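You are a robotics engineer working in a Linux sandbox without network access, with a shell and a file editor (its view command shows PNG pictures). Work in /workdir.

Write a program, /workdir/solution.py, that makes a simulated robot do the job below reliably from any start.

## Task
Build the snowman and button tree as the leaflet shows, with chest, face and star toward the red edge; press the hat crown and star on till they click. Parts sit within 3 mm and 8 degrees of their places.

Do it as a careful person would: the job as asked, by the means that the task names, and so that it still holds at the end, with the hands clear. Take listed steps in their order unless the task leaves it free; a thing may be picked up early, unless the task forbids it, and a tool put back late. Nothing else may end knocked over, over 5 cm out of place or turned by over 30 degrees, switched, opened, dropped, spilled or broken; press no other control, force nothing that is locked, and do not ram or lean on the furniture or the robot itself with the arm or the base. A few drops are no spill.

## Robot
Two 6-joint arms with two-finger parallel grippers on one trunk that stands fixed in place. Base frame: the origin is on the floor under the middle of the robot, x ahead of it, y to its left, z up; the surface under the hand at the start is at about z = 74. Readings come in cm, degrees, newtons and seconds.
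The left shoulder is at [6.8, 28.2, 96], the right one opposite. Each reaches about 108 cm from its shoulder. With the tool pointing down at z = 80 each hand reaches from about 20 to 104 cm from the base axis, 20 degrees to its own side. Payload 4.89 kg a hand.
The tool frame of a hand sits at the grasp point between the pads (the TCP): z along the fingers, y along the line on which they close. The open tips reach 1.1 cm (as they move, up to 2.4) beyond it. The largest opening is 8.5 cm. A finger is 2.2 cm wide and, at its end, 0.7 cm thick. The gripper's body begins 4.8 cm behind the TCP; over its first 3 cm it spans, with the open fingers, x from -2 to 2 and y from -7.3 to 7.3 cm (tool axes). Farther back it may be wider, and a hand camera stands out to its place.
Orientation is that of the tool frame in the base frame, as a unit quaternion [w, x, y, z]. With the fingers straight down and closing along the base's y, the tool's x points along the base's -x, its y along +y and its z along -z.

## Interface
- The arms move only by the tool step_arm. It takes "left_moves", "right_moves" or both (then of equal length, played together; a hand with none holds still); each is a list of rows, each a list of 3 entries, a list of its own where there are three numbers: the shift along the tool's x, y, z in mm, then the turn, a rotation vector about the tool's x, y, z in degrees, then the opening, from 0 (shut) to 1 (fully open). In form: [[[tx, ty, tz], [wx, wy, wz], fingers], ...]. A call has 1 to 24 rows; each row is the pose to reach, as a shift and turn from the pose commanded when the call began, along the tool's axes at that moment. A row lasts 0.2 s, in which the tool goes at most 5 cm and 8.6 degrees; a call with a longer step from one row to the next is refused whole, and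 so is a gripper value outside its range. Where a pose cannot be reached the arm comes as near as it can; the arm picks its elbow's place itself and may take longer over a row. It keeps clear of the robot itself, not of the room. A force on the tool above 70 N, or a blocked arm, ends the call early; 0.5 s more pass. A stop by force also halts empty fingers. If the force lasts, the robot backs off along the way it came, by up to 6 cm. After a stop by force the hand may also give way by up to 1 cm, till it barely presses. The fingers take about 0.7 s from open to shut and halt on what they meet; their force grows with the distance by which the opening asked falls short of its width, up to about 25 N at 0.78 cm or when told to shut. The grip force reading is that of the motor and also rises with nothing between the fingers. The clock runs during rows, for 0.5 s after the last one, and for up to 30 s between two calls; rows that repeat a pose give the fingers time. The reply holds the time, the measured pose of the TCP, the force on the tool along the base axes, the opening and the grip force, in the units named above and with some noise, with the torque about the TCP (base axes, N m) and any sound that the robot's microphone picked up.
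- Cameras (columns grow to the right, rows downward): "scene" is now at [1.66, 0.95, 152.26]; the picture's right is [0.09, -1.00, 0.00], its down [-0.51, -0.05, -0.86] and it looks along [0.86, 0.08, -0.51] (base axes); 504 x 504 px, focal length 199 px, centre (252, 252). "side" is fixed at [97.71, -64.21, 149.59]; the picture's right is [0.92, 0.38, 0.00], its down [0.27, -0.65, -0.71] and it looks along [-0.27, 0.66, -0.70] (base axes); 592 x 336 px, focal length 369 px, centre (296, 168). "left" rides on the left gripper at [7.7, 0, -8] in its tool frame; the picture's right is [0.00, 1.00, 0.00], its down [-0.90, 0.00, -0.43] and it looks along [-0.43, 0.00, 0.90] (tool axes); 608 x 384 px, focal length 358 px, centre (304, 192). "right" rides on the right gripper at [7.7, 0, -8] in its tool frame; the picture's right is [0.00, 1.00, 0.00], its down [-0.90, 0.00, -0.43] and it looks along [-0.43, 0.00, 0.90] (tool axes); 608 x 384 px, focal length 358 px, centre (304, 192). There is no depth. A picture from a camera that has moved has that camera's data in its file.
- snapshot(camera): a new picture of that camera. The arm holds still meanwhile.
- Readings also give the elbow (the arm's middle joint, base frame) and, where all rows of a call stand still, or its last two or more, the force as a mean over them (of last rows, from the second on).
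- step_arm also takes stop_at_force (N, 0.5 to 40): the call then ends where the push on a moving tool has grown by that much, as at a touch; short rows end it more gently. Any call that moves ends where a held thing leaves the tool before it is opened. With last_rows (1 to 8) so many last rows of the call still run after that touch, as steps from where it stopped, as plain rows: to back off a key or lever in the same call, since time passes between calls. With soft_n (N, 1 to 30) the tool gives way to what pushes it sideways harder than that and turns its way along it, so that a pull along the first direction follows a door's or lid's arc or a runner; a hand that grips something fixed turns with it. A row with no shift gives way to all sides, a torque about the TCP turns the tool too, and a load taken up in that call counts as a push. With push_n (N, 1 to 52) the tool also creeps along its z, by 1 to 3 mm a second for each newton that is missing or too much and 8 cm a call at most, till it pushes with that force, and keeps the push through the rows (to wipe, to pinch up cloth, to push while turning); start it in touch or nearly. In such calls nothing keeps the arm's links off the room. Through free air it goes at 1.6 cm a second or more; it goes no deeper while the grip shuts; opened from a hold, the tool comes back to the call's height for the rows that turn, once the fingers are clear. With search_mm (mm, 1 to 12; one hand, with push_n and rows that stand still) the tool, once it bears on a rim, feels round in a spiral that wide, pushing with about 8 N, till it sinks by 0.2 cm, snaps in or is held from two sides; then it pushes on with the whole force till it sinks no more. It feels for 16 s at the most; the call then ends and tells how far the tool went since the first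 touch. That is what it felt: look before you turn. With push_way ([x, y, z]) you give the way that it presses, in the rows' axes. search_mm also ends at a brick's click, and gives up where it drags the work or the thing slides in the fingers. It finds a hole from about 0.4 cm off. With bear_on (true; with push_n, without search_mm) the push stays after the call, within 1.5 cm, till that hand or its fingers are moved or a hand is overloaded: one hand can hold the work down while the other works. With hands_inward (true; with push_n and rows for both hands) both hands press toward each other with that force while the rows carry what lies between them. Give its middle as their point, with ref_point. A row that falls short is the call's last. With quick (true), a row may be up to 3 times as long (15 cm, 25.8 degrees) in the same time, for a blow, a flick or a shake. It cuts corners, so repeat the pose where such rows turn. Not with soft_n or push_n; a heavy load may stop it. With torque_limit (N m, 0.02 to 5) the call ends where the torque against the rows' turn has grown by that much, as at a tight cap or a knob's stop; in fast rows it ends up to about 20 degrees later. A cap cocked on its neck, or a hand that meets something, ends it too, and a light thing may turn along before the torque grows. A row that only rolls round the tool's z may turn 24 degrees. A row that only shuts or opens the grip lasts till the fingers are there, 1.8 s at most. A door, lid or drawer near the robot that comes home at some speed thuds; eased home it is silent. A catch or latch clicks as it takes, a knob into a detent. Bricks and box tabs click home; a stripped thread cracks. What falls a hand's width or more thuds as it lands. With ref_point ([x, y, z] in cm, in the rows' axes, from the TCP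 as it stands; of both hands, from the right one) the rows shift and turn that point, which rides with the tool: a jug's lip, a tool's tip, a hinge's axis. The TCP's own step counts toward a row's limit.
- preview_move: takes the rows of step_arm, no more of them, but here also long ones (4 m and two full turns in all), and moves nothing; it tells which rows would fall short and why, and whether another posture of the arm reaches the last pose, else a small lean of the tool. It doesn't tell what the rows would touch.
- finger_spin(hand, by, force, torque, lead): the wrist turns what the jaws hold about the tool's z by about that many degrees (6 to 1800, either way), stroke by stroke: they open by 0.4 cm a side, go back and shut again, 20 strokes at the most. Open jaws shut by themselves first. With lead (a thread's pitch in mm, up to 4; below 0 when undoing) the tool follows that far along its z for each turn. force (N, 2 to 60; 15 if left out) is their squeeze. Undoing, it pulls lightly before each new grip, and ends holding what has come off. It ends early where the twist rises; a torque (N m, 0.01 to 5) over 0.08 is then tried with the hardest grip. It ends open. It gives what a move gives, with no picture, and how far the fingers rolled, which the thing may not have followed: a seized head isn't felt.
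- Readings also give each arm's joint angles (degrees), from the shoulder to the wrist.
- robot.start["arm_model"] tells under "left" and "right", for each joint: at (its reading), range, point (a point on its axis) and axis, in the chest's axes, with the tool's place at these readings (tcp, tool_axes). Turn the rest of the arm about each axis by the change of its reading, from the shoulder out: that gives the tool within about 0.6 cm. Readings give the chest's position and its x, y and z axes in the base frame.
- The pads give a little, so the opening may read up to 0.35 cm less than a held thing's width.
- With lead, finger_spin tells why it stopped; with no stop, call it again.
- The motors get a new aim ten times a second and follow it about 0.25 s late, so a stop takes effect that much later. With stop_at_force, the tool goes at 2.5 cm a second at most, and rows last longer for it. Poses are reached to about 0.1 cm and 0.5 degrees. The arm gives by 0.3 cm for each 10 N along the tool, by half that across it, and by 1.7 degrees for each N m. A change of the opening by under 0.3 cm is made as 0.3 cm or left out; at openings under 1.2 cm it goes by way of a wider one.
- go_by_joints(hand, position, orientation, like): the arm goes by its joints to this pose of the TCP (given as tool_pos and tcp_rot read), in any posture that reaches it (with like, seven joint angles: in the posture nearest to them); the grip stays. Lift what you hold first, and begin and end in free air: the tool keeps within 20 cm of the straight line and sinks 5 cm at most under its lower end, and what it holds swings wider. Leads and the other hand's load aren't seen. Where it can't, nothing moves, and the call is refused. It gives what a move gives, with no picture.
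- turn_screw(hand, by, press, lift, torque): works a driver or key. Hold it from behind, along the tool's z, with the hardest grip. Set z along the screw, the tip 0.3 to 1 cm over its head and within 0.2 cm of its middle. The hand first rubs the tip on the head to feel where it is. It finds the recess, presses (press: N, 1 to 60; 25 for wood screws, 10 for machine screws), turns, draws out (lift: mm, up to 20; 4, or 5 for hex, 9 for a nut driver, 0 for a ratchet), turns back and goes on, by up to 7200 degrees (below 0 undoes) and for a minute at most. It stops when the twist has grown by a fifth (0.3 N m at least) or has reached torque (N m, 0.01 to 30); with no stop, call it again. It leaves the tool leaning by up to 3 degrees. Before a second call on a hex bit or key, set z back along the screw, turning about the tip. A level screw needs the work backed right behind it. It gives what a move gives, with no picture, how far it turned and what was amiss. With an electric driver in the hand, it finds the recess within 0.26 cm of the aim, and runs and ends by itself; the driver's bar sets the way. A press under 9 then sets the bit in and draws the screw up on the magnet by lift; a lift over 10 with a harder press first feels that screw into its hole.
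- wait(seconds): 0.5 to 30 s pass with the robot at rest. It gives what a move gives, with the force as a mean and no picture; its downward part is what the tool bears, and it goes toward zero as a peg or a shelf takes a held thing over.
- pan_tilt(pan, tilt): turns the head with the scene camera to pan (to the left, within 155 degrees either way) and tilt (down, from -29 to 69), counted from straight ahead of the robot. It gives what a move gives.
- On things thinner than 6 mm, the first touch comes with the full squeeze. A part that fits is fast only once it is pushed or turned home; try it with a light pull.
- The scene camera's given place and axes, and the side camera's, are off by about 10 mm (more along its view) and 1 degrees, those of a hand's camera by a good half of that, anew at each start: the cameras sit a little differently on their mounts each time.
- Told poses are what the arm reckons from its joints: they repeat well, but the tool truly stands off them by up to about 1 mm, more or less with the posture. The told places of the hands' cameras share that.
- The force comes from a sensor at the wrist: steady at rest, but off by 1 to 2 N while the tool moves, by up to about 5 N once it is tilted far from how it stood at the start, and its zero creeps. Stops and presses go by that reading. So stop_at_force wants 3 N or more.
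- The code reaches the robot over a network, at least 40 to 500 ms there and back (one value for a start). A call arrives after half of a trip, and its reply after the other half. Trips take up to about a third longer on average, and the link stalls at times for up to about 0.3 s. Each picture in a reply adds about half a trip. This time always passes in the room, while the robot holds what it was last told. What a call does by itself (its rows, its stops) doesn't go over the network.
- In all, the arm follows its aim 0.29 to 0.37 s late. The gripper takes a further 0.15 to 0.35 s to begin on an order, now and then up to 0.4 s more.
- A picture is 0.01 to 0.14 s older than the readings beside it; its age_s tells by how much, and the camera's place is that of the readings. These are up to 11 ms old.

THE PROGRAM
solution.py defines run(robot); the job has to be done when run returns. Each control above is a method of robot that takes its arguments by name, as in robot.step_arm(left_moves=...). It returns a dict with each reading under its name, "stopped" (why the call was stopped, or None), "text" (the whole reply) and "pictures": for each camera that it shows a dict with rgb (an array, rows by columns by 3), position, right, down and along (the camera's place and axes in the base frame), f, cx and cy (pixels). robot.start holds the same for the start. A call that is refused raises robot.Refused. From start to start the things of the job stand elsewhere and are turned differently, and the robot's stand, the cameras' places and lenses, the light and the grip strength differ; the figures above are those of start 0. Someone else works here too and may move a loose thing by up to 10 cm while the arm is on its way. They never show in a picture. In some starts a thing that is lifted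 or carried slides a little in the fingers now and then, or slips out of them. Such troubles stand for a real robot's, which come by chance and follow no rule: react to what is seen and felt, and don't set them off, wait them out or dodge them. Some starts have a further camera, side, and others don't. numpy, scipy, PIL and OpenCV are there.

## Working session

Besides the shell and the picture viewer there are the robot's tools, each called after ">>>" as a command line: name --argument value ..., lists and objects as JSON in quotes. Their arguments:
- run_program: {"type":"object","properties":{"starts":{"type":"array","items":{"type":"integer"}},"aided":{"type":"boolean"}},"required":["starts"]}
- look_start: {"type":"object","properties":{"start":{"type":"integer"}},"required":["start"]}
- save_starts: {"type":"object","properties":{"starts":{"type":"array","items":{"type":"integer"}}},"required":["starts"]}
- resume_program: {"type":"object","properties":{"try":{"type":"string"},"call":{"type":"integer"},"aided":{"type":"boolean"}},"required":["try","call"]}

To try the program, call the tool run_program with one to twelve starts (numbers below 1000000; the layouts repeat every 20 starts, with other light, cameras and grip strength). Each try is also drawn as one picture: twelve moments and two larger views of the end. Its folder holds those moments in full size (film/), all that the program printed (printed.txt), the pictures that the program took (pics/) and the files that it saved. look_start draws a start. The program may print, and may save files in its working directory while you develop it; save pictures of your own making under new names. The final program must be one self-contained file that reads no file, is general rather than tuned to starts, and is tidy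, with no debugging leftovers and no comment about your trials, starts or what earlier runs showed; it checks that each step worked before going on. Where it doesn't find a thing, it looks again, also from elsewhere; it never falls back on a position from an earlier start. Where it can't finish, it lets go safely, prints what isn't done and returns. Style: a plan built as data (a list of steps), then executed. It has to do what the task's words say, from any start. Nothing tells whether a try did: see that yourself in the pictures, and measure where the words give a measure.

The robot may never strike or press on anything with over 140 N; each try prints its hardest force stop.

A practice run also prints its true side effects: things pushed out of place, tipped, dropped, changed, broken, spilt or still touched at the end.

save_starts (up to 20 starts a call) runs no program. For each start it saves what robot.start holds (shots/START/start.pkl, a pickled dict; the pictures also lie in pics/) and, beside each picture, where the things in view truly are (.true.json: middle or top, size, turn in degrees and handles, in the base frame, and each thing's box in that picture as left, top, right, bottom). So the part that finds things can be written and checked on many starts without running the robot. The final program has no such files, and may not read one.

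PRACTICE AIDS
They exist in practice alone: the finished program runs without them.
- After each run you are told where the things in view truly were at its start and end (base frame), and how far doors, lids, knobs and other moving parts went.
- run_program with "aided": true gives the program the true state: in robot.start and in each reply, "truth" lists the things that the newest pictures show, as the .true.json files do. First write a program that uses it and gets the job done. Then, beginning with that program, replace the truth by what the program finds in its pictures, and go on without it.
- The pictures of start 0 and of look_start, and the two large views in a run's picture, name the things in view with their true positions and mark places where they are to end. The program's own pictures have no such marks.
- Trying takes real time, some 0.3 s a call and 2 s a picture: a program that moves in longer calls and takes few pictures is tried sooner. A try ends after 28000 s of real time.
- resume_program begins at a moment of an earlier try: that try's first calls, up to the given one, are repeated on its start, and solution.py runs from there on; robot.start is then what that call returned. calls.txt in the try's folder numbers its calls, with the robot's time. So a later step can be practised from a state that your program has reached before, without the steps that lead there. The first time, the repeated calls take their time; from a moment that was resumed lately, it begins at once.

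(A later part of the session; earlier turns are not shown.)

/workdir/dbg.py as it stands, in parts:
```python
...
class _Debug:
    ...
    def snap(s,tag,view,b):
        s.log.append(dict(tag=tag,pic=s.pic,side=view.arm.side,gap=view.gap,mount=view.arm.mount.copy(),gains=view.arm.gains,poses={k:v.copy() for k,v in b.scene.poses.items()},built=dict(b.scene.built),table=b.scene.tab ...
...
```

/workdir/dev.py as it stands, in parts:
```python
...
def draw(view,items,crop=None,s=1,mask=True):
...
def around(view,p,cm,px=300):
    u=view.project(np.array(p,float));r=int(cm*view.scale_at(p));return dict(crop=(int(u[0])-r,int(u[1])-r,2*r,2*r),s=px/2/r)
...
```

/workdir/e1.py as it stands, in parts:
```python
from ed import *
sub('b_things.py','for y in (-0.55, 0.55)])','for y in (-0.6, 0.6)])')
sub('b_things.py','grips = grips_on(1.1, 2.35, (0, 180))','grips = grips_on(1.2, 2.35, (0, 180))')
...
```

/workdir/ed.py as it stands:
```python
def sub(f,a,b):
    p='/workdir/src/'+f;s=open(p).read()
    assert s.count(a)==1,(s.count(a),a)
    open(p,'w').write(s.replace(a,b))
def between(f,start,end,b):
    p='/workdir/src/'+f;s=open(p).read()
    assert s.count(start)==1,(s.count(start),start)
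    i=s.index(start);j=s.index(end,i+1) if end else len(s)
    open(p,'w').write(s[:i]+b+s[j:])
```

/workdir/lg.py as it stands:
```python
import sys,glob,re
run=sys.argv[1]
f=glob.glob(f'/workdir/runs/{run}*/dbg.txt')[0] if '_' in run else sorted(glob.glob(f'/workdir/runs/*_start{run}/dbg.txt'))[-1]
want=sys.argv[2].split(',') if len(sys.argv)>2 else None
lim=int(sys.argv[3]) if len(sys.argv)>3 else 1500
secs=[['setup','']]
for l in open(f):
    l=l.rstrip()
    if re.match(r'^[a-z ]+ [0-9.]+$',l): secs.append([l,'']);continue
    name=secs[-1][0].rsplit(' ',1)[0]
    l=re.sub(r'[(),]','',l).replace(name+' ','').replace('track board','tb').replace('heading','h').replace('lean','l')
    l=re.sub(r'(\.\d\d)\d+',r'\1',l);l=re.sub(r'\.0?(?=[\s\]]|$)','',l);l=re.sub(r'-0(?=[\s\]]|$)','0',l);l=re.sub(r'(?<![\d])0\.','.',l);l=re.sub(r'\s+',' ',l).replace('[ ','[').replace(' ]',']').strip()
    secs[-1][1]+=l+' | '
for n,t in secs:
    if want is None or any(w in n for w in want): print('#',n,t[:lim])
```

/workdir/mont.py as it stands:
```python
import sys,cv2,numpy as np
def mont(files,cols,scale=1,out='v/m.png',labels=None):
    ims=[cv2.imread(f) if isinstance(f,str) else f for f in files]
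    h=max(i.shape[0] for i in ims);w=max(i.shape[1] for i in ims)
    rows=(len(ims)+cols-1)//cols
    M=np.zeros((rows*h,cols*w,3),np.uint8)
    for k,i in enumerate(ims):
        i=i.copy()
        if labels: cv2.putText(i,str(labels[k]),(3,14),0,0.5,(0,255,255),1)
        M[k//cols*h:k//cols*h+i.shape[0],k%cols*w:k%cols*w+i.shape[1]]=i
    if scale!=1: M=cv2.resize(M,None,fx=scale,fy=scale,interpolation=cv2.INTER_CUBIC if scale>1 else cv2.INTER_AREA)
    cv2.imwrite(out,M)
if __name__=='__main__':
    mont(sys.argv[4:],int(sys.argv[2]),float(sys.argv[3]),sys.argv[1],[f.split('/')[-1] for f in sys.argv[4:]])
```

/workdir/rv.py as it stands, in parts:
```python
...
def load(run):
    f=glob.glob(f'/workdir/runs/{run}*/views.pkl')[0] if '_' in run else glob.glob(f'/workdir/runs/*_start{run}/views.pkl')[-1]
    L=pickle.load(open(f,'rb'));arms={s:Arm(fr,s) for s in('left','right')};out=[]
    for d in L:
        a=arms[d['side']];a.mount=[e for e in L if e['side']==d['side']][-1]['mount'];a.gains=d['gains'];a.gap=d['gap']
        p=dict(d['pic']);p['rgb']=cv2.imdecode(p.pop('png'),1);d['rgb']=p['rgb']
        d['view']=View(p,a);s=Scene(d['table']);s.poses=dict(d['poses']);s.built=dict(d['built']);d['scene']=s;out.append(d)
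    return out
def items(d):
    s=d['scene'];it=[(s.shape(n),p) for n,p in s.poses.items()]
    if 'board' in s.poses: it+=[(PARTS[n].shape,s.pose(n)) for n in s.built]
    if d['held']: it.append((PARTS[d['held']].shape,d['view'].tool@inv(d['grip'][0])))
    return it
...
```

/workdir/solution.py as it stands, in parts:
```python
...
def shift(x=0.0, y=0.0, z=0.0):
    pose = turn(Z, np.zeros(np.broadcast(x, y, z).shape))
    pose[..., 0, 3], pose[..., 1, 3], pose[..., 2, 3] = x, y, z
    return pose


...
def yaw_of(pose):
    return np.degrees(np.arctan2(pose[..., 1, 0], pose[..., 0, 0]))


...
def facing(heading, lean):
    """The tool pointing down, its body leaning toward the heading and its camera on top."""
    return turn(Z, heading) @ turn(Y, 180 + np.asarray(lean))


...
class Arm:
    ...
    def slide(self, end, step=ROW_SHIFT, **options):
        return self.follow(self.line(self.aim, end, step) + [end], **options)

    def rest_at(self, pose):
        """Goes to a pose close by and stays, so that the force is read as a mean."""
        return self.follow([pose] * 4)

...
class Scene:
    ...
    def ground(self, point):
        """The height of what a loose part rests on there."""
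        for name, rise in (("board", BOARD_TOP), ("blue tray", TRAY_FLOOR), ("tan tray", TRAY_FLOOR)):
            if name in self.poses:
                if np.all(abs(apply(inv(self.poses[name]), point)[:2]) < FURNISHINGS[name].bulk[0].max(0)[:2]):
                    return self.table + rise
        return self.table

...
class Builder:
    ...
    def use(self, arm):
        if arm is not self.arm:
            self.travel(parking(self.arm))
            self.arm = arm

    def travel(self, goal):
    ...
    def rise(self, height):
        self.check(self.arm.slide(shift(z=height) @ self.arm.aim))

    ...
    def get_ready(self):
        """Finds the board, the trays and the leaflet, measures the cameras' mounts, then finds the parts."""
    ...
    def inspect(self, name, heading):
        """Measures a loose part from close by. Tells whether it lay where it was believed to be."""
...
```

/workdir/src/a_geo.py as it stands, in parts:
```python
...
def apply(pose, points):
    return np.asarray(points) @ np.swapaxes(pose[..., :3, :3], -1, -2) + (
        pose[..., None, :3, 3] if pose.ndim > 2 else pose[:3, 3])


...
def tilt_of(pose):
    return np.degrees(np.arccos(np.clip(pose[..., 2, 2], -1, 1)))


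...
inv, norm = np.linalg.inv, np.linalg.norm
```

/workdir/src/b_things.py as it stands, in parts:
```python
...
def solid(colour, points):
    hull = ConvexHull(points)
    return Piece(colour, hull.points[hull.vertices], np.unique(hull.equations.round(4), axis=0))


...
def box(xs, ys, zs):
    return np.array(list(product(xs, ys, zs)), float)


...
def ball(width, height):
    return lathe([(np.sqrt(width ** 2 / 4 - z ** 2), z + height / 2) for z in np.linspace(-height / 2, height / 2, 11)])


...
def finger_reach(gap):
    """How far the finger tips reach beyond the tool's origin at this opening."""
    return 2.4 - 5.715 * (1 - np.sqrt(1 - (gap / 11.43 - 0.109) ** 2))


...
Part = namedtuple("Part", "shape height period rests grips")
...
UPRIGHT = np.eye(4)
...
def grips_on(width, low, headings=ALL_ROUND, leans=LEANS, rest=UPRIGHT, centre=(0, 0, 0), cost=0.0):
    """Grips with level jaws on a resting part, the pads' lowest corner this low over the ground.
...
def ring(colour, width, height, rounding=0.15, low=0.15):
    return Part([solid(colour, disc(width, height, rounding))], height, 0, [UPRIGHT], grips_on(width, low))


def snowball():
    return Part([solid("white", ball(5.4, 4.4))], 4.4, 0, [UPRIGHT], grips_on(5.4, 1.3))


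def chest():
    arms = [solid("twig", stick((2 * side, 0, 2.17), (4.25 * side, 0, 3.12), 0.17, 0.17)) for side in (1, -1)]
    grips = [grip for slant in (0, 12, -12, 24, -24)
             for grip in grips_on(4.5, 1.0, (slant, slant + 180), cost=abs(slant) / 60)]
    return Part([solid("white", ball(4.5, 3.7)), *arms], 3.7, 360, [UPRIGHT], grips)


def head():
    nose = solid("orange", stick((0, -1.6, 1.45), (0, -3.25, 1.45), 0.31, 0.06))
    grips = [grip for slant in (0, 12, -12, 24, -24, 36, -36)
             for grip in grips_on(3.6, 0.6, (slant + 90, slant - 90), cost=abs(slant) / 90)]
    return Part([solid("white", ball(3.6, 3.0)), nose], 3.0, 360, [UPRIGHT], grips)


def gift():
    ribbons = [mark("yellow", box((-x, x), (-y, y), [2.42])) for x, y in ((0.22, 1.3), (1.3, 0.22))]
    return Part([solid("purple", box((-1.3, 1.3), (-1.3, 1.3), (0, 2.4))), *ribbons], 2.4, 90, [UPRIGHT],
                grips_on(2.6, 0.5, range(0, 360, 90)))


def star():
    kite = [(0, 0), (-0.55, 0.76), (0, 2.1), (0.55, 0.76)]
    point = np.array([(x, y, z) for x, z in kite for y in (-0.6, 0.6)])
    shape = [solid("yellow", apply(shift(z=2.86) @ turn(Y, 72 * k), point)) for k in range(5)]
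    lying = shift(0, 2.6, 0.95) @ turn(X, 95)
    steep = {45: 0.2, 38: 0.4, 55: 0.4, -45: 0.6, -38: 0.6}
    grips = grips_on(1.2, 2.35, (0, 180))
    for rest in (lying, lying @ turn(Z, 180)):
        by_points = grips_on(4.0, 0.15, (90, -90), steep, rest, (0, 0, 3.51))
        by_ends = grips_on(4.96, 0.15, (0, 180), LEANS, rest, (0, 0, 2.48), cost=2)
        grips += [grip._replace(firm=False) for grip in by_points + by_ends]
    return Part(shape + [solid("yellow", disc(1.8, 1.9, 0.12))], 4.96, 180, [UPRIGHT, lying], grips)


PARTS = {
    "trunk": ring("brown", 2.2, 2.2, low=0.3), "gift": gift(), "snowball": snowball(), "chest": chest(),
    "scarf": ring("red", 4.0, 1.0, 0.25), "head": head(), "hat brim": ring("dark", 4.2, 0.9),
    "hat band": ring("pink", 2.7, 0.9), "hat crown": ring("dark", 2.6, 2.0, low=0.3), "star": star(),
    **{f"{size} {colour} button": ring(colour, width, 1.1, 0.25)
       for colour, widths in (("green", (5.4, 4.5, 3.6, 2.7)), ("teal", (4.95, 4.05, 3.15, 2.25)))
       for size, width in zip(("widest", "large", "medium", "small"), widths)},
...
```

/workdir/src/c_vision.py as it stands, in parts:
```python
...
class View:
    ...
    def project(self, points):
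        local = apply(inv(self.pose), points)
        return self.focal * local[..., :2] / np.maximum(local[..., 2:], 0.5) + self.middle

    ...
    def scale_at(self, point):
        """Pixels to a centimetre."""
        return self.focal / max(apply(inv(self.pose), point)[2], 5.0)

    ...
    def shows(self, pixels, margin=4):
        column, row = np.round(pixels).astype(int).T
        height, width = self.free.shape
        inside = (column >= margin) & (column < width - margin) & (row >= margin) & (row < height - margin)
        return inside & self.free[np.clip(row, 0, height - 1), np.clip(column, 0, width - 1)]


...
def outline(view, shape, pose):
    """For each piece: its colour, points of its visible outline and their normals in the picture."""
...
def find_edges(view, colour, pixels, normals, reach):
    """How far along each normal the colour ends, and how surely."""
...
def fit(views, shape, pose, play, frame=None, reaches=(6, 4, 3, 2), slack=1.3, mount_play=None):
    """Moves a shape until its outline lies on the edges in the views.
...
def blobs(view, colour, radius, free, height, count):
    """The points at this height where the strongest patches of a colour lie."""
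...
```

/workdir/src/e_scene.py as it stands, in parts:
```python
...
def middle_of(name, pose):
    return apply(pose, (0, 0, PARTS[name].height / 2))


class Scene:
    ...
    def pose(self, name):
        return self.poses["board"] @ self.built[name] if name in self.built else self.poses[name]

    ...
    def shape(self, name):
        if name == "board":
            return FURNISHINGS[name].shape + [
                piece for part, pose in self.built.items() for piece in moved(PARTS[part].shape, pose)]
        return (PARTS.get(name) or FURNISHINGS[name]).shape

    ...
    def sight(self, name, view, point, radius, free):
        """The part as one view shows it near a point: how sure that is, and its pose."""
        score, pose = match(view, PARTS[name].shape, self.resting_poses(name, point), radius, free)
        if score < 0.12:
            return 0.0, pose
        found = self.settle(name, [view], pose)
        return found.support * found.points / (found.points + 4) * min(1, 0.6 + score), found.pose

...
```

```bash
cd /workdir && python lg.py 310 star 1200; python lg.py 316 star 1800; python lg.py 313 star 3500;  python lg.py 305 star 2000; python lg.py 318 star 1200; python lg.py 315 "large green" 2000
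```

```text
# star 639.0 tb 1 236 [-.04 .03 -.03] | track blue tray .96 28 [.02 -.04 .14] | track tan tray .98 43 [-.15 -.06 -.56] | tb .96 488 [.02 -.01 -.04] | track blue tray .98 351 [0 .01 -.08] | track tan tray .92 125 [.12 .01 .32] | tb .99 647 [.1 .02 .1] | track blue tray 1 66 [-.15 -.29 .12] | track tan tray .96 396 [.09 .08 -.14] | tb 1 23 [-.13 -.04 -.05] | track blue tray 1 22 [.15 .21 -.18] | track tan tray 0 0 [0 0 0] | tb 0 0 [0 0 0] | track blue tray 1 32 [.13 .41 -.11] | track tan tray 0 0 [0 0 0] | tb 0 0 [0 0 0] | track blue tray .99 69 [.16 .4 -.29] | track tan tray 0 0 [0 0 0] | tb .98 61 [-.1 -.03 -.09] | track blue tray 1 56 [-.04 -.16 .11] | track tan tray 0 0 [0 0 0] | tb 1 240 [0 .03 .01] | track blue tray 1 26 [-.02 -.2 .27] | track tan tray 1 23 [-.29 -.39 .02] | tb 0 0 [0 0 0] | track blue tray 1 45 [-.02 -.02 .18] | track tan tray 0 0 [0 0 0] | tb .96 80 [-.11 0 -.06] | track blue tray 1 8 [.06 0 -.14] | track tan tray .49 2 [.25 0 -.53] | tb 1 47 [.26 .03 .15] | track blue tray 0 0 [0 0 0] | track tan tray 1 29 [.18 -.18 -.09] | tb 0 0 [0 0 0] | track blue tray 0 0 [0 0 0] | track tan tray 1 32 [.3 .06 -.06] | tb 0 0 [0 0 0] | track blue tray 0 0 [0 0 0] | track tan tray .98 
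# star 648.3 tb .99 234 [0 .01 .03] | track blue tray .92 26 [.09 .16 -.04] | track tan tray .95 41 [-.09 -.07 .01] | tb .98 635 [.04 -.01 -.03] | track blue tray .89 264 [-.02 .04 -.08] | track tan tray .94 140 [.01 -.08 .06] | tb 1 532 [-.05 0 -.01] | track blue tray 1 54 [-.09 .12 .13] | track tan tray .9 309 [-.04 .09 -.11] | tb .99 235 [.07 0 .04] | track blue tray 1 36 [-.07 .12 .03] | track tan tray 0 0 [0 0 0] | tb 0 0 [0 0 0] | track blue tray .99 83 [-.02 -.06 -.14] | track tan tray 0 0 [0 0 0] | tb 0 0 [0 0 0] | track blue tray 1 69 [.01 .03 .24] | track tan tray 0 0 [0 0 0] | tb .98 241 [-.06 0 -.02] | track blue tray .96 26 [.02 .12 .16] | track tan tray 0 0 [0 0 0] | tb 1 73 [-.05 .05 -.05] | track blue tray 0 0 [0 0 0] | track tan tray 0 0 [0 0 0] | tb 0 0 [0 0 0] | track blue tray 1 16 [-.15 0 -.06] | track tan tray 0 0 [0 0 0] | tb 0 0 [0 0 0] | track blue tray 0 0 [0 0 0] | track tan tray 0 0 [0 0 0] | tb 1 61 [.04 0 .33] | track blue tray 0 0 [0 0 0] | track tan tray .99 71 [.01 .03 .01] | tb 0 0 [0 0 0] | track blue tray 0 0 [0 0 0] | track tan tray 1 57 [-.05 .06 .05] | tb 0 0 [0 0 0] | track blue tray 0 0 [0 0 0] | track tan tray 1 35 [-.07 .16 .01] | tb 1 81 [-.03 .02 -.15] | track blue tray 0 0 [0 0 0] | track tan tray 1 49 [-.12 -.02 .1] | tb 1 24 [-.05 -.02 .01] | track blue tray 0 0 [0 0 0] | track tan tray .92 12 [-.14 -.07 .15] | tb 0 0 [0 0 0] | track blue tray 0 0 [0 0 0] | track tan tray .88 23 [-.17 .17 -.36] | tb 0 0 [0 0 0] | track blue tray 0 0 [0 0 0] | track tan tray 0 0 [0 0 0] | Stopped because the is nowhere to be seen Not in place: star | 
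# star 640.2 tb 1 236 [.02 -.05 .07] | track blue tray 1 51 [.04 .11 0] | track tan tray 1 33 [-.02 -.64 .02] | tb .99 768 [.02 .02 -.04] | track blue tray .99 335 [-.01 -.01 .05] | track tan tray .78 109 [.05 -.63 .11] | tb .97 572 [-.04 0 -.04] | track blue tray .96 59 [0 .2 -.04] | track tan tray .94 402 [-.08 .63 -.09] | tb .98 148 [.04 .01 .1] | track blue tray 1 24 [0 .15 .07] | track tan tray 0 0 [0 0 0] | tb 0 0 [0 0 0] | track blue tray 1 39 [-.05 -.02 -.02] | track tan tray 0 0 [0 0 0] | tb 0 0 [0 0 0] | track blue tray 1 66 [-.05 -.04 0] | track tan tray 0 0 [0 0 0] | tb 1 240 [-.04 -.01 0] | track blue tray .97 38 [-.08 .16 .09] | track tan tray 0 0 [0 0 0] | tb 1 128 [0 .02 -.01] | track blue tray 1 19 [.01 .25 .13] | track tan tray 1 17 [0 -.61 .01] | tb 0 0 [0 0 0] | track blue tray 1 54 [-.07 .06 -.06] | track tan tray 0 0 [0 0 0] | tb 0 0 [0 0 0] | track blue tray .75 4 [-.11 .1 -.15] | track tan tray 0 0 [0 0 0] | tb 1 45 [.07 -.01 .09] | track blue tray 0 0 [0 0 0] | track tan tray .98 47 [.12 -.03 -.03] | tb 0 0 [0 0 0] | track blue tray 0 0 [0 0 0] | track tan tray 1 39 [.03 0 .01] | tb 0 0 [0 0 0] | track blue tray 0 0 [0 0 0] | track tan tray 1 56 [.01 .05 -.03] | tb 1 67 [.05 .05 .02] | track blue tray 0 0 [0 0 0] | track tan tray .98 59 [.01 .02 -.02] | tb 1 102 [-.06 -.01 -.05] | track blue tray 0 0 [0 0 0] | track tan tray 1 41 [-.12 -.13 .01] | tb 0 0 [0 0 0] | track blue tray 0 0 [0 0 0] | track tan tray 1 38 [-.14 .06 .03] | tb 0 0 [0 0 0] | track blue tray 0 0 [0 0 0] | track tan tray 1 13 [-.17 0 .1] | sight .82 [101.73 -14.39 74.96] -53.9 94.5 [-.01 -.1 .01] | take right cost .3 h -144 l 44 4 5.6 | pregrip .82 105 [-.06 .05 -.04] | gap 4 [1.3 1.4 1] | put down [58.9 -14.9 74.4] -30 0 0 | stopped: stopped in row 13 right hand: the held thing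 left the tool; the commanded pose is now th [79.16 -11.21 89.08] [1.2 -1 .7] .4 | star: the slipped out of the fingers; trying again | tb .99 200 [.05 -.02 .03] | track blue tray .22 3 [0 -.15 .2] | track tan tray 1 47 [.04 .04 -.04] | tb .97 566 [-.03 -.04 -.07] | track blue tray .94 62 [.03 .29 -.03] | track tan tray .93 403 [.03 .01 .03] | tb .98 769 [.02 -.01 .06] | track blue tray .98 333 [.02 -.25 .08] | track tan tray .71 116 [.04 -.3 .17] | tb 1 44 [.02 .06 .32] | track blue tray 0 0 [0 0 0] | track tan tray .98 47 [.05 .27 -.22] | tb 0 0 [0 0 0] | track blue tray 0 0 [0 0 0] | track tan tray 1 39 [-.01 .29 -.21] | tb 0 0 [0 0 0] | track blue tray 0 0 [0 0 0] | track tan tray 1 56 [-.06 .35 -.21] | tb 1 70 [.01 .08 -.01] | track blue tray 0 0 [0 0 0] | track tan tray 1 60 [-.06 .32 -.22] | tb 1 101 [-.06 -.01 -.02] | track blue tray 0 0 [0 0 0] | track tan tray 1 41 [-.14 -.16 0] | sight .71 [89.13 -7.69 74.83] 35.8 88 [-.04 -.03 .08] | take right cost .6 h -234 l 45 4 5.6 | pregrip .82 112 [.03 -.01 -.02] | gap 4 [-.2 -.9 -.4] | put down [58.9 -12.2 75.4] 0 95 .02 | sight .83 [59.04 -12.18 75.41] -5.5 93.3 [-.12 .07 .11] | take right cost .3 h -96 l 43 4 5.6 | pregrip .86 107 [.02 -.03 -.1] | gap 4 [2.3 1.2 2.5] | put down [58.9 -14.8 74.4] 90 0 0 | sight .71 [58.75 -15.12 74.42] 89.1 0 [-.17 -.28 0] | take left cost 1.2 h 89 l 22 1.2 2.8 | pregrip .66 58 [.02 .11 0] | gap 1.19 [-.9 1.2 -.1] | in hand .81 18 [.12 0 0 0 0 -.15] .87 17 [.12 0 -.02 0 .55 -.09] | tb 1 205 [0 -.07 0] | tip 1 8 [0 .01] | place h 24 l 22 short 0 cost .1 | down False left .24 of 1.4 [-.5 .11 2.6] lag [-.09 .03] | press 12 True .19 [-1.4 .6 1.1] | heard: snap t 895.5 call 460 | press 20 True .08 [
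# star 711.2 sight .7 [80.48 -13.7 73.96] 69.7 0 [.08 -.07 0] | take right cost 0 h -110 l 33 1.2 2.8 | pregrip .79 58 [-.01 -.03 0] | gap 1.2 [1 .7 1.4] | star: the cannot be placed in this grip; trying again | star: the cannot be placed in this grip; trying again | put down [65.3 -19.7 74.5] 90 0 0 | sight .88 [65.34 -19.69 74.46] 90.4 0 [.01 -.02 0] | take right cost .1 h -270 l 33 1.2 2.8 | pregrip .91 57 [-.01 .05 0] | gap 1.2 [.3 -.1 1.1] | in hand .73 34 [.01 -.12 0 0 0 .39] 1 23 [.02 0 -.05 0 -.31 -1.12] | tb 1 134 [.06 .05 0] | tip 1 10 [0 .01] | place h -231 l 33 short 0 cost 0 | down True left .24 of 1.4 [.48 -.52 .4] lag [-.03 -.06] | press 12 True .2 [.1 .2 2.3] | heard: snap t 774.7 call 341 | press 20 False .08 [-2.9 -1.5 19.1] | tb .99 221 [.1 .01 -.06] | verify .9 37 [.02 .02 .24 0 0 .26] | The snowman and the tree are built | 
# star 649.6 sight .77 [74.3 -41.49 75.5] 156.5 94.4 [.01 0 -.01] | take right cost 3.5 h 66 l 44 4 5.6 | pregrip .97 104 [-.07 .05 -.03] | star: the fingers shut to 2.5 cm instead of on the star; trying again | tb 1 14 [-.02 -.07 .1] | track blue tray 0 0 [0 0 0] | track tan tray 1 92 [.05 -.01 -.05] | sight .92 [74.48 -41.95 75.41] 173.3 92.2 [.01 .02 .01] | take right cost 4.2 h -7 l 32 4.96 6.56 | pregrip .96 106 [.01 0 -.03] | gap 4.95 [-.2 -.2 -1.3] | put down [57.6 -40.1 75.4] 180 95 0 | sight .91 [57.58 -40.17 75.6] 179.6 96.3 [-.02 -.12 .14] | take right cost 1.3 h 90 l 56 4 5.6 | pregrip .76 112 [-.05 .03 .42] | gap 4 [.2 -.8 -1.5] | put down [57.6 -37.5 74.5] -150 0 0 | sight .82 [57.53 -37.45 74.46] 28.7 0 [-.1 .01 0] | take right cost .1 h 29 l 33 1.2 2.8 | pregrip .88 58 [.06 .01 0] | gap 1.2 [.3 -1 -1.1] | in hand .77 24 [.02 .07 -.01 0 0 -.69] .96 23 [.06 0 -.24 0 .47 -.14] | tb .98 123 [-.06 0 .02] | tip 1 10 [.01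 0] | place h 39 l 33 short 0 cost .1 | down True left .25 of 1.4 [.57 1.34 .4] lag [-.05 -.04] | press 12 True .19 [-.3 -.1 -.7] | heard: snap t 765 call 372 | press 20 True .05 [-.5 .1 -.7] | tb .94 224 [.39 .04 .04] | verify .87 37 [.03 .04 .56 0 0 -.31] | The snowm
# large green button 406.1 sight .55 [91.58 -32.88 73.89] 0 0 [-.16 .01 0] | sight .65 [91.66 -32.91 73.89] 0 0 [-.08 -.02 .01] | tb .99 91 [-.07 -.06 .2] | track blue tray 0 0 [0 0 0] | track tan tray 1 80 [.03 .17 -.26] | sight .56 [91.59 -32.88 73.89] 0 0 [-.08 .01 0] | sight .67 [91.62 -32.92 73.89] 0 0 [-.06 -.03 .01] | tb .99 93 [.01 .02 .03] | track blue tray 0 0 [0 0 0] | track tan tray 1 80 [.02 0 0] | sight .56 [91.58 -32.9 73.89] 0 0 [-.12 .01 0] | sight .67 [91.64 -32.91 73.89] 0 0 [-.05 0 .01] | tb 1 92 [-.03 .01 -.03] | track blue tray 0 0 [0 0 0] | track tan tray 1 79 [0 .03 -.01] | sight .58 [91.61 -32.88 73.89] 0 0 [-.09 -.02 0] | sight .65 [91.63 -32.92 73.89] 0 0 [-.07 -.06 .01] | tb .99 94 [.02 -.04 -.01] | track blue tray 0 0 [0 0 0] | track tan tray 1 79 [-.03 -.03 -.01] | sight .56 [91.59 -32.87 73.89] 0 0 [-.07 .04 0] | sight .62 [91.63 -32.92 73.89] 0 0 [-.04 -.02 .01] | tb 1 93 [-.01 0 .04] | track blue tray 0 0 [0 0 0] | track tan tray 1 80 [.01 .01 .04] | sight .58 [91.62 -32.88 73.89] 0 0 [-.05 .02 .01] | sight .62 [91.65 -32.94 73.89] 0 0 [-.02 -.04 .01] | tb 1 94 [0 .01 -.03] | track blue tray 0 0 [0 0 0] | track tan tray 1 79 [-.01 -.01 -.03] | sight .56 [91.57 -32.89 73.89] 0 0 [-.09 .02 0] | sight .63 [91.67 -32.89 73.89] 0 0 [0 .02 .01] | tb 1 92 [.03 .01 .07] | track blue tray 0 0 [0 0 0] | track tan tray 1 79 [.03 -.01 0] | large green button: the could not be taken; trying again | sight .57 [91.58 -32.86 73.89] 0 0 [-.11 .06 0] | sight .71 [91.65 -32.93 73.89] 0 0 [-.04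 -.01 .01] | take right cost .3 h -170 l 33 4.5 6.1 | pregrip .69 115 [-.02 .03 0] | gap 4.46 [-.6 -1.5 3.8] | in hand .6 89 [.14 -.02 .03 0 0 0] 1 89 [.06 -.03 .28 0 -1.02 0] | tb 1 135 [.08 .07 -.27] | tip 1 9 [.01 0] | place h -144 l 33 short 0 cost .1 | down False left .16 of 8 [-.14 -.02 .7] lag [.03 -.07] | tb .96 215 [-.03 -.02 -.03] | verify .92 67 [.07 -.01 .26 0 0 0] | 
```

```bash
cd /workdir && python - <<'E'
from mont import mont
import cv2,glob
ims=[];lab=[]
for s in (310,316,313):
    f=sorted(glob.glob(f'runs/015_start{s}/film/*.png'))
    for g in (f[0],f[-1]):
        im=cv2.imread(g);print(im.shape);ims.append(im);lab.append(f'{s} {g[-10:]}')
mont(ims,2,1,'v/a.png',lab)
E
grep -v "track" runs/015_start310/dbg.txt | sed -n '/^star/,$p' | head -8; python rv.py 015_start310 | tr '|' '\n' | tail -32 | tr '\n' ' '
```

```text
(400, 640, 3)
(400, 640, 3)
(400, 640, 3)
(400, 640, 3)
(400, 640, 3)
(400, 640, 3)
star 639.0
   sight star 0.83 [ 92.87 -22.71  74.96] -43.3 91.9 [0.04 0.   0.02]
star: no grip reaches the star; trying again
   sight star 0.81 [ 92.88 -22.73  74.98] -43.9 92.5 [-0.01  0.    0.  ]
star: no grip reaches the star; trying again
   sight star 0.8 [ 92.88 -22.73  75.  ] -44.0 92.9 [-0.   -0.    0.01]
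star: no grip reaches the star; trying again
   sight star 0.82 [ 92.87 -22.71  74.95] -43.4 91.8 [ 0.01  0.   -0.01]
 92 survey c344   93 survey c346   94 survey c348   95 survey c350   96 survey c352   97 survey c355   98 survey c357   99 survey c359   100 survey c361   101 survey c363   102 survey c366   103 survey c368   104 survey c370   105 survey c372   106 survey c374   107 survey c376   108 survey c378   109 survey c381   110 survey c383   111 survey c385   112 survey c387   113 survey c389   114 look star c391   115 look star c393   116 look star c395   117 look star c397   118 look star c399   119 look star c401   120 look star c403   121 look star c405   122 look star c407   123 look star c409 
```

View /workdir/v/a.png

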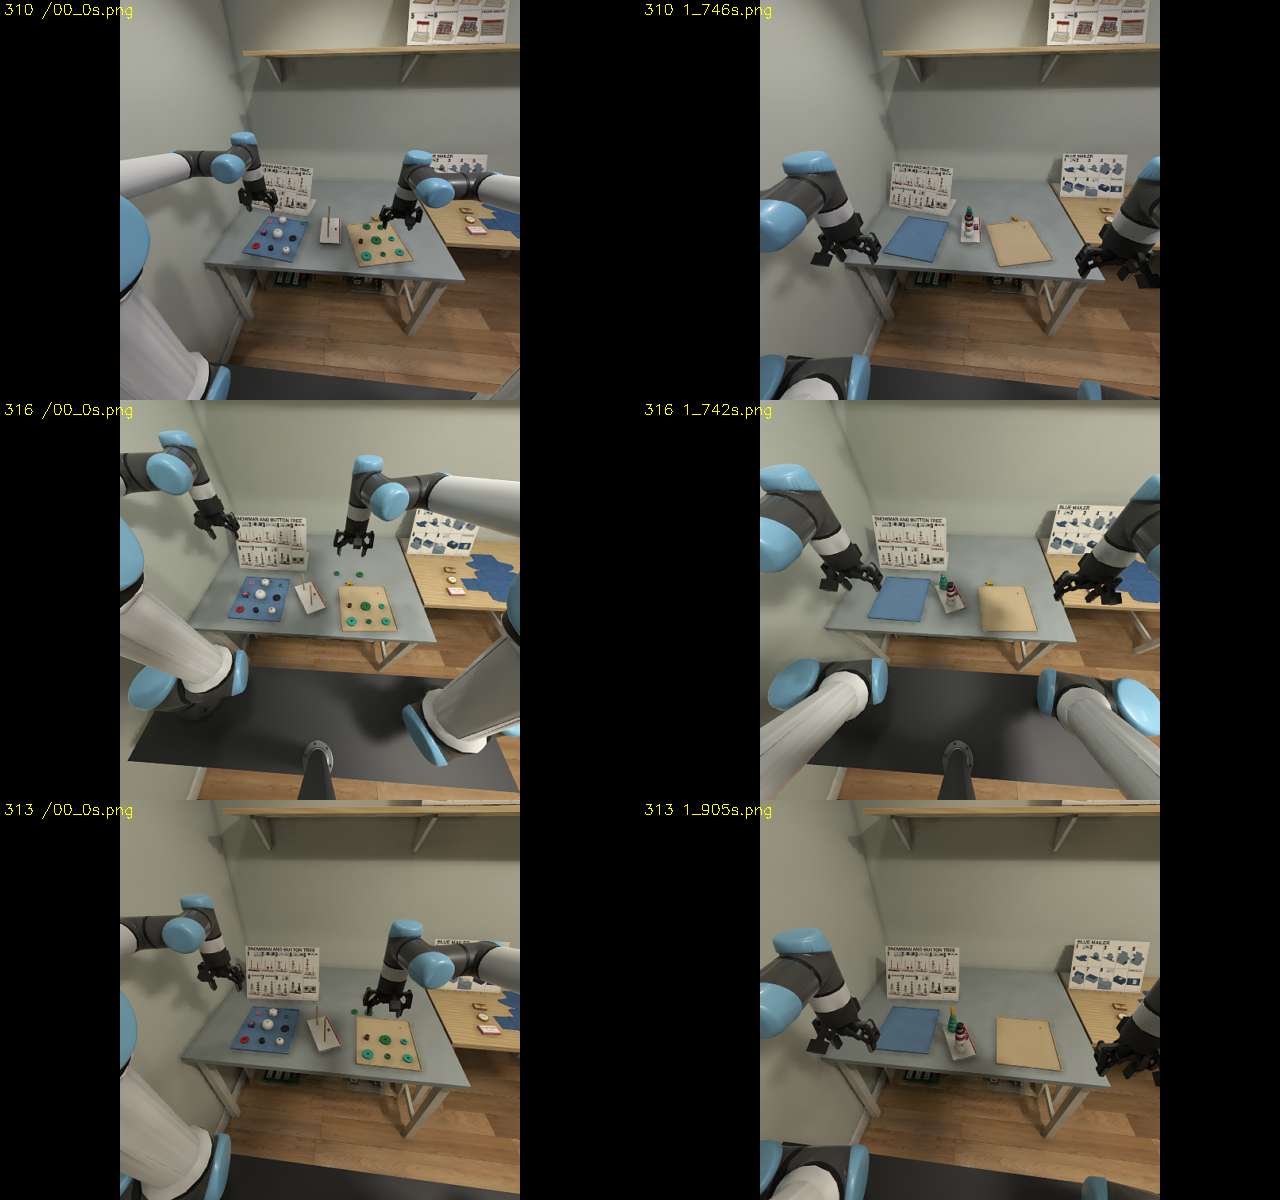

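```bash
cd /workdir && cat > t21.py <<'E'
from rv import *
ims=[];lab=[]
for run,p,ks in (('015_start310',(92.9,-22.7,75),None),('015_start316',None,None),('015_start313',(101.7,-14.4,75),None)):
    L=load(run)
    if p is None:
        p=(68,-13,75)
    n=0
    for k,d in enumerate(L):
        v=d['view']
        if d['tag'] in('survey','look star') and v.shows(v.project(np.array([p],float)),15).all() and n<8:
            s=d['scene'];sure,pose=s.sight('star',v,np.array(p,float),3,v.free)
            bl=[b for b in blobs(v,'yellow',1.3,v.free,75.3,5) if norm(b[:2]-p[:2])<4]
            ims.append(draw(v,[(PARTS['star'].shape,pose)],**around(v,p,6,190)));lab.append(f"{k} {sure:.2f} b{len(bl)} t{tilt_of(pose):.0f}");n+=1
    while n<8: ims.append(ims[-1]*0);lab.append('');n+=1
mont(ims,8,1,'v/a.png',lab)
E
python t21.py
```

```text
(no output)
```

View /workdir/v/a.png

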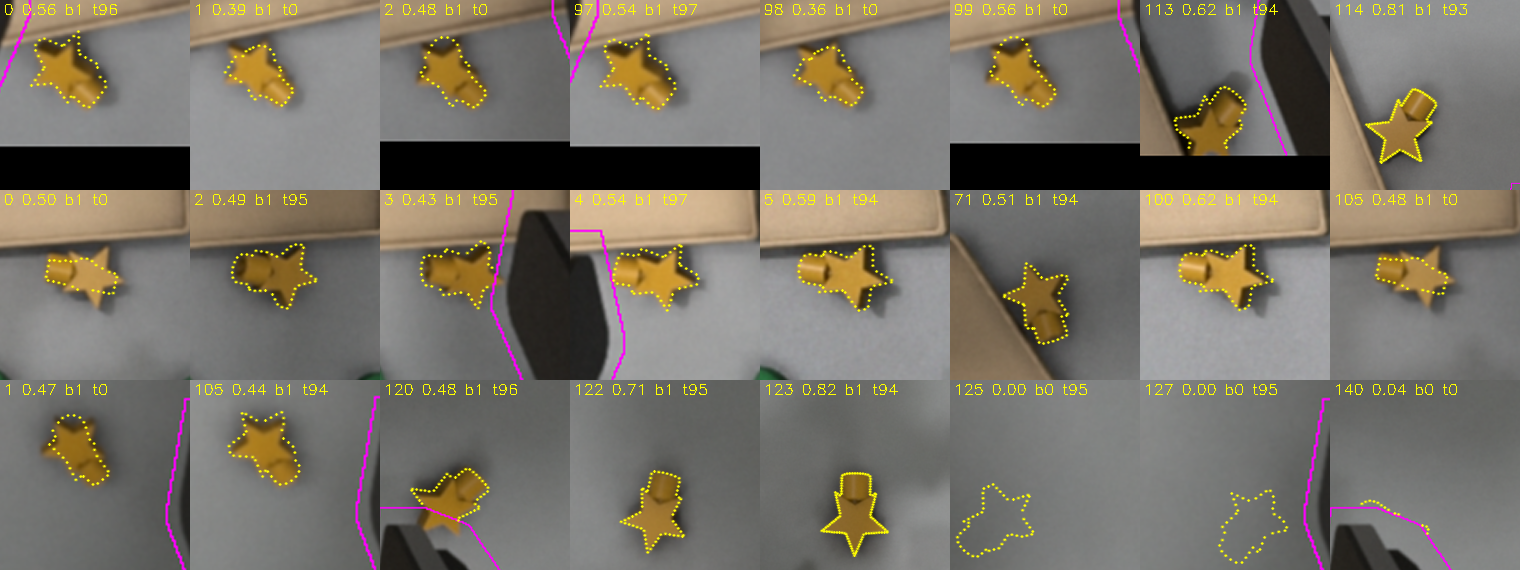

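```bash
cd /workdir && for f in runs/01[45]*/dbg.txt; do echo -n "$(echo $f | cut -c15-17) "; grep "sight star" $f | head -1 | cut -c15-60; done; cat > t22.py <<'E'
from rv import *
ims=[];lab=[]
for run in ('015_start315','015_start305'):
    L=load(run)
    for tag in ('look large green button','pregrip large green button','hover large green button','look widest teal button','look medium teal button','look gift','hover gift','look chest'):
        d=[d for d in L if d['tag']==tag][-1];v=d['view'];s=d['scene'];n=tag.split(' ',1)[1]
        p=v.tool@inv(d['grip'][0]) if d['held'] else s.pose(n)
        if not d['held']: p=s.sight(n,v,middle_of(n,p),2,v.free)[1]
        ims.append(draw(v,[(PARTS[n].shape,p)],**around(v,middle_of(n,p),3.6 if n!='chest' else 5,380)));lab.append(tag)
mont(ims[:12],4,1,'v/a.png',lab)
E
python t22.py
```

```text
209 0.9 [ 72.17 -29.99  75.3 ] 81.9 88.5 [-0.2   0
211 0.59 [ 86.24 -32.3   74.94] 118.8 93.5 [-0.17 
214 0.83 [ 73.1  -30.09  74.98] -28.5 94.2 [-0.02 
217 0.84 [ 81.82 -27.12  74.93] -4.3 93.3 [-0.02 -
301 0.83 [ 64.3  -22.65  75.54] -37.9 94.8 [ 0.12 
302 0.79 [ 76.8  -36.17  75.28] 114.8 85.1 [-0.06 
303 0.8 [ 93.85 -30.88  74.85] 22.5 86.6 [ 0.05 -0
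304 0.92 [ 66.45 -27.32  75.39] -135.4 92.7 [-0.11
305 0.7 [ 80.48 -13.7   73.96] 69.7 0.0 [ 0.08 -0.
307 0.57 [ 75.1  -28.86  74.81] 113.6 82.6 [0.05 0
310 0.83 [ 92.87 -22.71  74.96] -43.3 91.9 [0.04 0
313 0.82 [101.73 -14.39  74.96] -53.9 94.5 [-0.01 
315 0.91 [ 84.38 -22.7   75.47] -11.0 95.8 [-0.   
316 318 0.77 [ 74.3  -41.49  75.5 ] 156.5 94.4 [ 0.01 
319 0.76 [ 93.8  -15.67  74.82] 91.5 84.7 [ 1.19  
```

View /workdir/v/a.png

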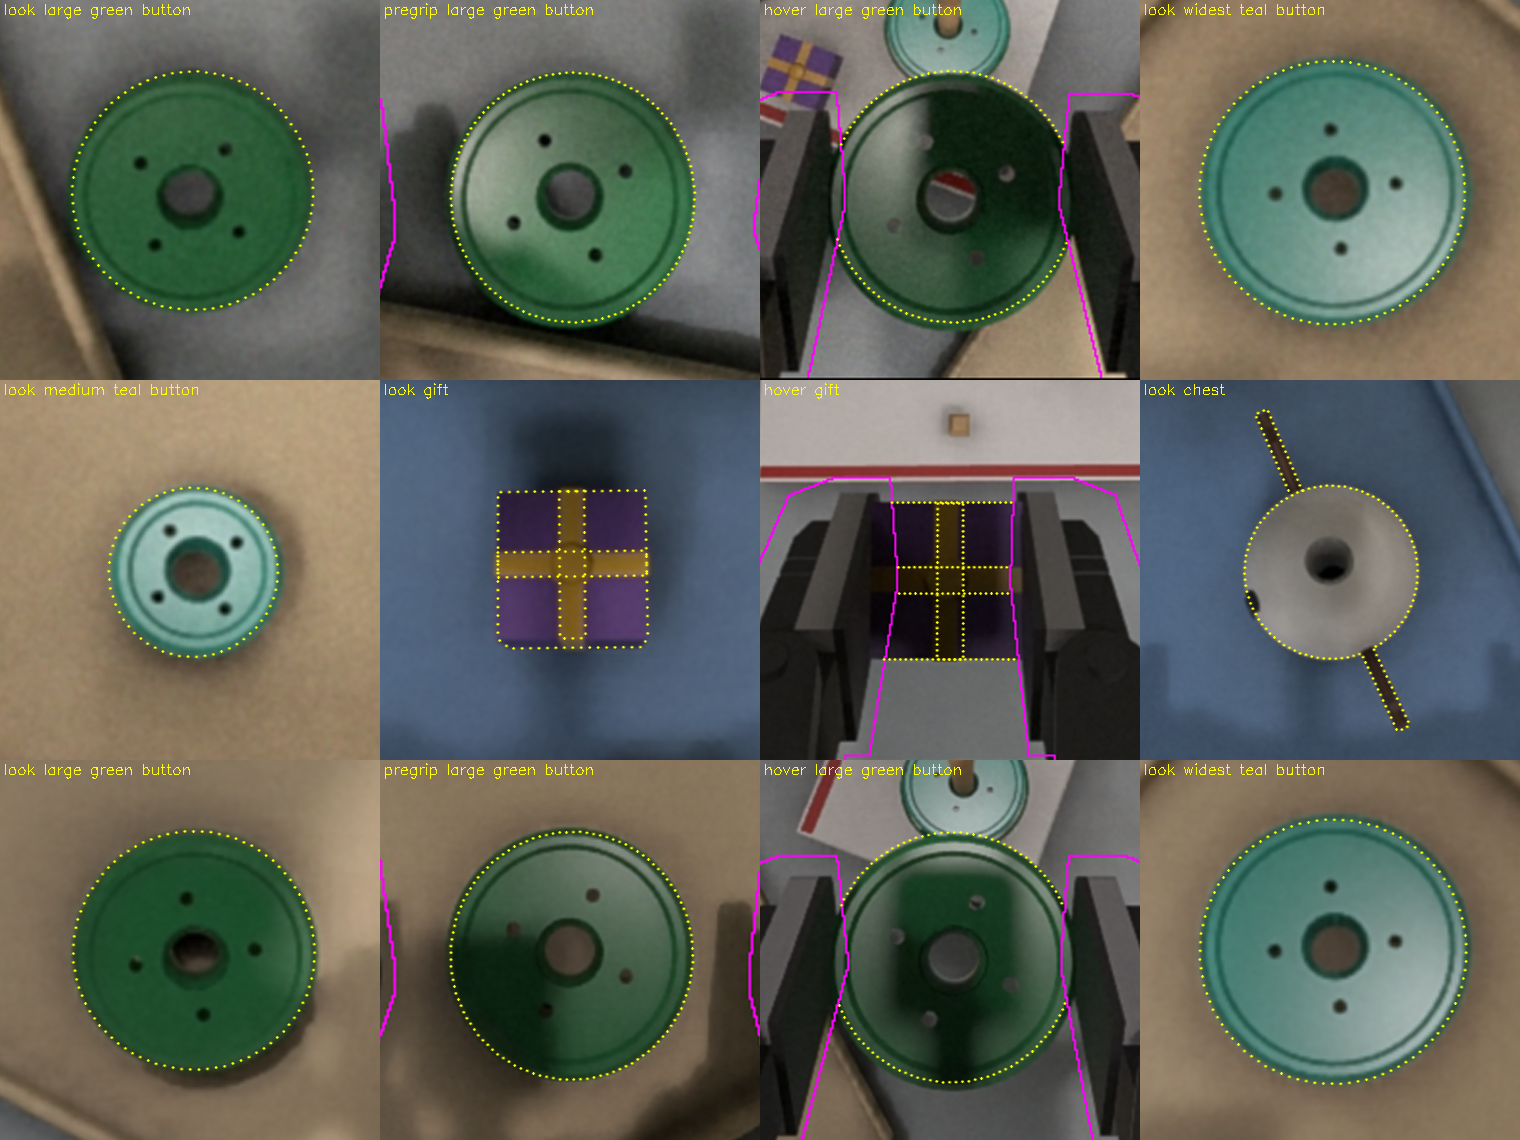

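```bash
cd /workdir && cat > t23.py <<'E'
from rv import *
runs=[r.split('/')[-1] for r in sorted(glob.glob('runs/015_start*'))]
data={}
for run in runs:
    for d in load(run):
        t=d['tag'].split(' ',1)
        if t[0] in('look','pregrip','hover'): data.setdefault(t[1],[]).append((t[0],d))
def resid(v,shape,pose):
    o=[];w=[]
    for c,p,n in outline(v,shape[:1],pose):
        a,b=find_edges(v,c,v.project(apply(pose,p)),n,4);o+=list(a[b>.3]/v.scale_at(pose[:3,3]))
    return np.median(o) if o else np.nan
for n in PARTS:
    if n in('star',): continue
    out={}
    for t,d in data[n]:
        v=d['view'];s=d['scene'];sh=PARTS[n].shape
        if t=='hover': p=v.tool@inv(d['grip'][0])
        else:
            su,p=s.sight(n,v,middle_of(n,s.pose(n)),2,v.free)
            if su<.45: continue
        f=fit([v],sh,p,[.3,.3,1 ,0,0,4*bool(PARTS[n].period)],None,(6,5,4,4),2)
        dist=apply(inv(v.pose),middle_of(n,p))[2]
        r=np.ptp(sh[0].points[:,0])/2
        out.setdefault(t,[]).append((f.pose[2,3]-p[2,3],(f.pose[2,3]-p[2,3])/dist*r,f.support))
    print(f'{n:22s}',*[f'{t} dz {np.median(np.array(o)[:,0]):.2f} dr {np.median(np.array(o)[:,1]):.3f}±{np.std(np.array(o)[:,1]):.3f} s{np.mean(np.array(o)[:,2]):.2f} |' for t,o in out.items()])
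E
time python t23.py
```

```text
bash:  4393 Killed                     python t23.py

real	2m0.891s
user	0m35.496s
sys	0m32.970s
```

```bash
cd /workdir && free -g | head -2; cat > t23.py <<'E'
from rv import *
runs=[r.split('/')[-1] for r in sorted(glob.glob('runs/015_start*'))]
res={}
for run in runs:
    for d in load(run):
        t=d['tag'].split(' ',1)
        if t[0] not in('look','pregrip','hover'): continue
        t,n=t
        v=d['view'];s=d['scene'];sh=PARTS[n].shape
        if t=='hover': p=v.tool@inv(d['grip'][0])
        else:
            su,p=s.sight(n,v,middle_of(n,s.pose(n)),2,v.free)
            if su<.45: continue
        f=fit([v],sh,p,[.3,.3,1 ,0,0,4*bool(PARTS[n].period)],None,(6,5,4,4),2)
        dist=apply(inv(v.pose),middle_of(n,p))[2]
        r=np.ptp(sh[0].points[:,0])/2
        res.setdefault(n,{}).setdefault(t,[]).append((f.pose[2,3]-p[2,3],(f.pose[2,3]-p[2,3])/dist*r,f.support))
    del d,v
for n,out in res.items():
    print(f'{n:20s}',*[f'{t} dz {np.median(np.array(o)[:,0]):.2f} dr {np.median(np.array(o)[:,1]):.3f}±{np.std(np.array(o)[:,1]):.3f} s{np.mean(np.array(o)[:,2]):.2f} |' for t,o in out.items()])
E
time python t23.py
```

```text
               total        used        free      shared  buff/cache   available
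Mem:               3           0           3           0           0           3
trunk                look dz 0.26 dr 0.015±0.004 s0.97 | pregrip dz 0.15 dr 0.011±0.008 s0.97 | hover dz -0.11 dr -0.011±0.029 s0.96 |
gift                 look dz 0.20 dr 0.013±0.005 s0.90 | pregrip dz 0.22 dr 0.019±0.006 s0.86 | hover dz 0.02 dr 0.002±0.024 s0.74 |
snowball             look dz 0.16 dr 0.023±0.006 s1.00 | pregrip dz 0.19 dr 0.030±0.007 s1.00 | hover dz 0.11 dr 0.026±0.007 s0.88 |
chest                look dz 0.18 dr 0.022±0.007 s0.91 | pregrip dz 0.18 dr 0.025±0.005 s0.93 | hover dz 0.13 dr 0.024±0.008 s0.86 |
scarf                look dz 0.06 dr 0.006±0.004 s1.00 | pregrip dz 0.10 dr 0.014±0.003 s1.00 | hover dz 0.13 dr 0.021±0.007 s0.99 |
head                 look dz 0.11 dr 0.010±0.005 s0.96 | pregrip dz 0.18 dr 0.020±0.004 s0.90 | hover dz 0.06 dr 0.009±0.016 s0.79 |
hat brim             look dz 0.18 dr 0.021±0.008 s1.00 | pregrip dz 0.10 dr 0.015±0.004 s1.00 | hover dz 0.15 dr 0.025±0.005 s0.99 |
hat band             look dz 0.17 dr 0.013±0.006 s1.00 | pregrip dz 0.25 dr 0.024±0.004 s1.00 | hover dz 0.21 dr 0.022±0.008 s0.99 |
hat crown            look dz -0.21 dr -0.013±0.011 s0.99 | pregrip dz 0.02 dr 0.002±0.009 s0.99 | hover dz 0.11 dr 0.011±0.006 s0.96 |
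widest green button  look dz 0.28 dr 0.040±0.009 s0.99 | pregrip dz 0.23 dr 0.042±0.010 s0.99 | hover dz 0.24 dr 0.053±0.011 s0.99 |
widest teal button   look dz -0.12 dr -0.016±0.020 s0.99 | pregrip dz 0.26 dr 0.044±0.011 s0.97 | hover dz 0.27 dr 0.054±0.014 s0.99 |
large green button   look dz 0.36 dr 0.043±0.008 s1.00 | pregrip dz 0.27 dr 0.041±0.008 s0.98 | hover dz 0.24 dr 0.043±0.009 s0.99 |
large teal button    look dz -0.21 dr -0.023±0.022 s1.00 | pregrip dz 0.23 dr 0.031±0.010 s0.98 | hover dz 0.24 dr 0.038±0.009 s0.98 |
medium green button  look dz 0.35 dr 0.034±0.009 s1.00 | pregrip dz 0.29 dr 0.035±0.006 s0.98 | hover dz 0.22 dr 0.031±0.014 s0.98 |
medium teal button   look dz -0.37 dr -0.030±0.032 s0.99 | pregrip dz 0.13 dr 0.014±0.015 s0.98 | hover dz 0.21 dr 0.028±0.007 s1.00 |
small green button   look dz 0.22 dr 0.016±0.005 s1.00 | pregrip dz 0.22 dr 0.019±0.011 s0.97 | hover dz 0.17 dr 0.018±0.034 s0.99 |
small teal button    look dz 0.44 dr 0.026±0.013 s0.97 | pregrip dz 0.39 dr 0.030±0.005 s1.00 | hover dz 0.12 dr 0.011±0.044 s0.99 |
star                 look dz -0.40 dr -0.011±0.006 s0.93 | pregrip dz -0.26 dr -0.008±0.005 s0.96 | hover dz -0.09 dr -0.004±0.004 s0.90 |
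real	1m29.754s
user	1m26.889s
sys	0m2.672s
```

```bash
cd /workdir && cat > e2.py <<'E'
from ed import *
sub('b_things.py','''Part([solid("white", ball(5.4, 4.4))], 4.4, 0, [UPRIGHT], grips_on(5.4, 1.3))''','''Part([solid("white", ball(5.45, 4.4))], 4.4, 0, [UPRIGHT], grips_on(5.4, 1.3))''')
sub('b_things.py','ball(4.5, 3.7)','ball(4.55, 3.7)')
sub('b_things.py','ball(3.6, 3.0)','ball(3.63, 3.0)')
sub('b_things.py','box((-1.3, 1.3), (-1.3, 1.3), (0, 2.4))','box((-1.315, 1.315), (-1.315, 1.315), (0, 2.4))')
sub('b_things.py','ring("brown", 2.2, 2.2','ring("brown", 2.22, 2.2')
sub('b_things.py','ring("red", 4.0,','ring("red", 4.03,')
sub('b_things.py','ring("dark", 4.2,','ring("dark", 4.24,')
sub('b_things.py','ring("pink", 2.7,','ring("pink", 2.74,')
sub('b_things.py','(("green", (5.4, 4.5, 3.6, 2.7)), ("teal", (4.95, 4.05, 3.15, 2.25)))','(("green", (5.49, 4.58, 3.66, 2.74)), ("teal", (5.04, 4.12, 3.2, 2.29)))')
sub('b_things.py','for y in (-0.6, 0.6)])','for y in (-0.59, 0.59)])')
E
python e2.py
cat > x_drag.py <<'E'

def run(robot):
    b=Builder(robot);b.get_ready();s=b.scene
    b.use(b.arms[0]);arm=b.arm
    for name,near,way,dz in (("star",(92.9,-22.7),(3,1),0.1),("star",None,(0,3),0.2),("medium teal button",None,(0,-2),0.1),("small green button",None,(-2,0),0.2),("trunk",None,(-2,0),0.1)):
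        if near: s.poses[name]=shift(*near,74)
        b.inspect(name,0);b.inspect(name,0)
        pose=s.poses[name]
        c=apply(pose,(0,0,2.86)) if name=="star" else middle_of(name,pose)
        top=s.ground(c)+(1.5 if name=="star" else PARTS[name].height)
        tool=shift(c[0],c[1],top+finger_reach(0))@facing(-90,0)
        arm.opening=0
        b.travel(shift(z=2)@tool);arm.rest_at(arm.aim);f0=arm.force
        st=arm.slide(shift(z=-.6)@tool,.3,stop_at_force=3)
        print(name,'touch',bool(st),arm.pose[2,3]-tool[2,3],arm.gap)
        arm.rest_at(shift(z=-dz)@arm.aim);print('force',arm.force-f0)
        st=arm.slide(shift(*way)@arm.aim,.6);print('dragged',st,arm.force-f0)
        b.snap('drag');b.rise(4)
        s.poses[name]=shift(*way)@pose
        b.inspect(name,0)
        print(name,'moved',(s.poses[name]-pose)[:3,3],yaw_of(s.poses[name])-yaw_of(pose),'asked',way)
E
cat src/*.py x_drag.py dbg.py > solution.py
```

```text
(no output)
```

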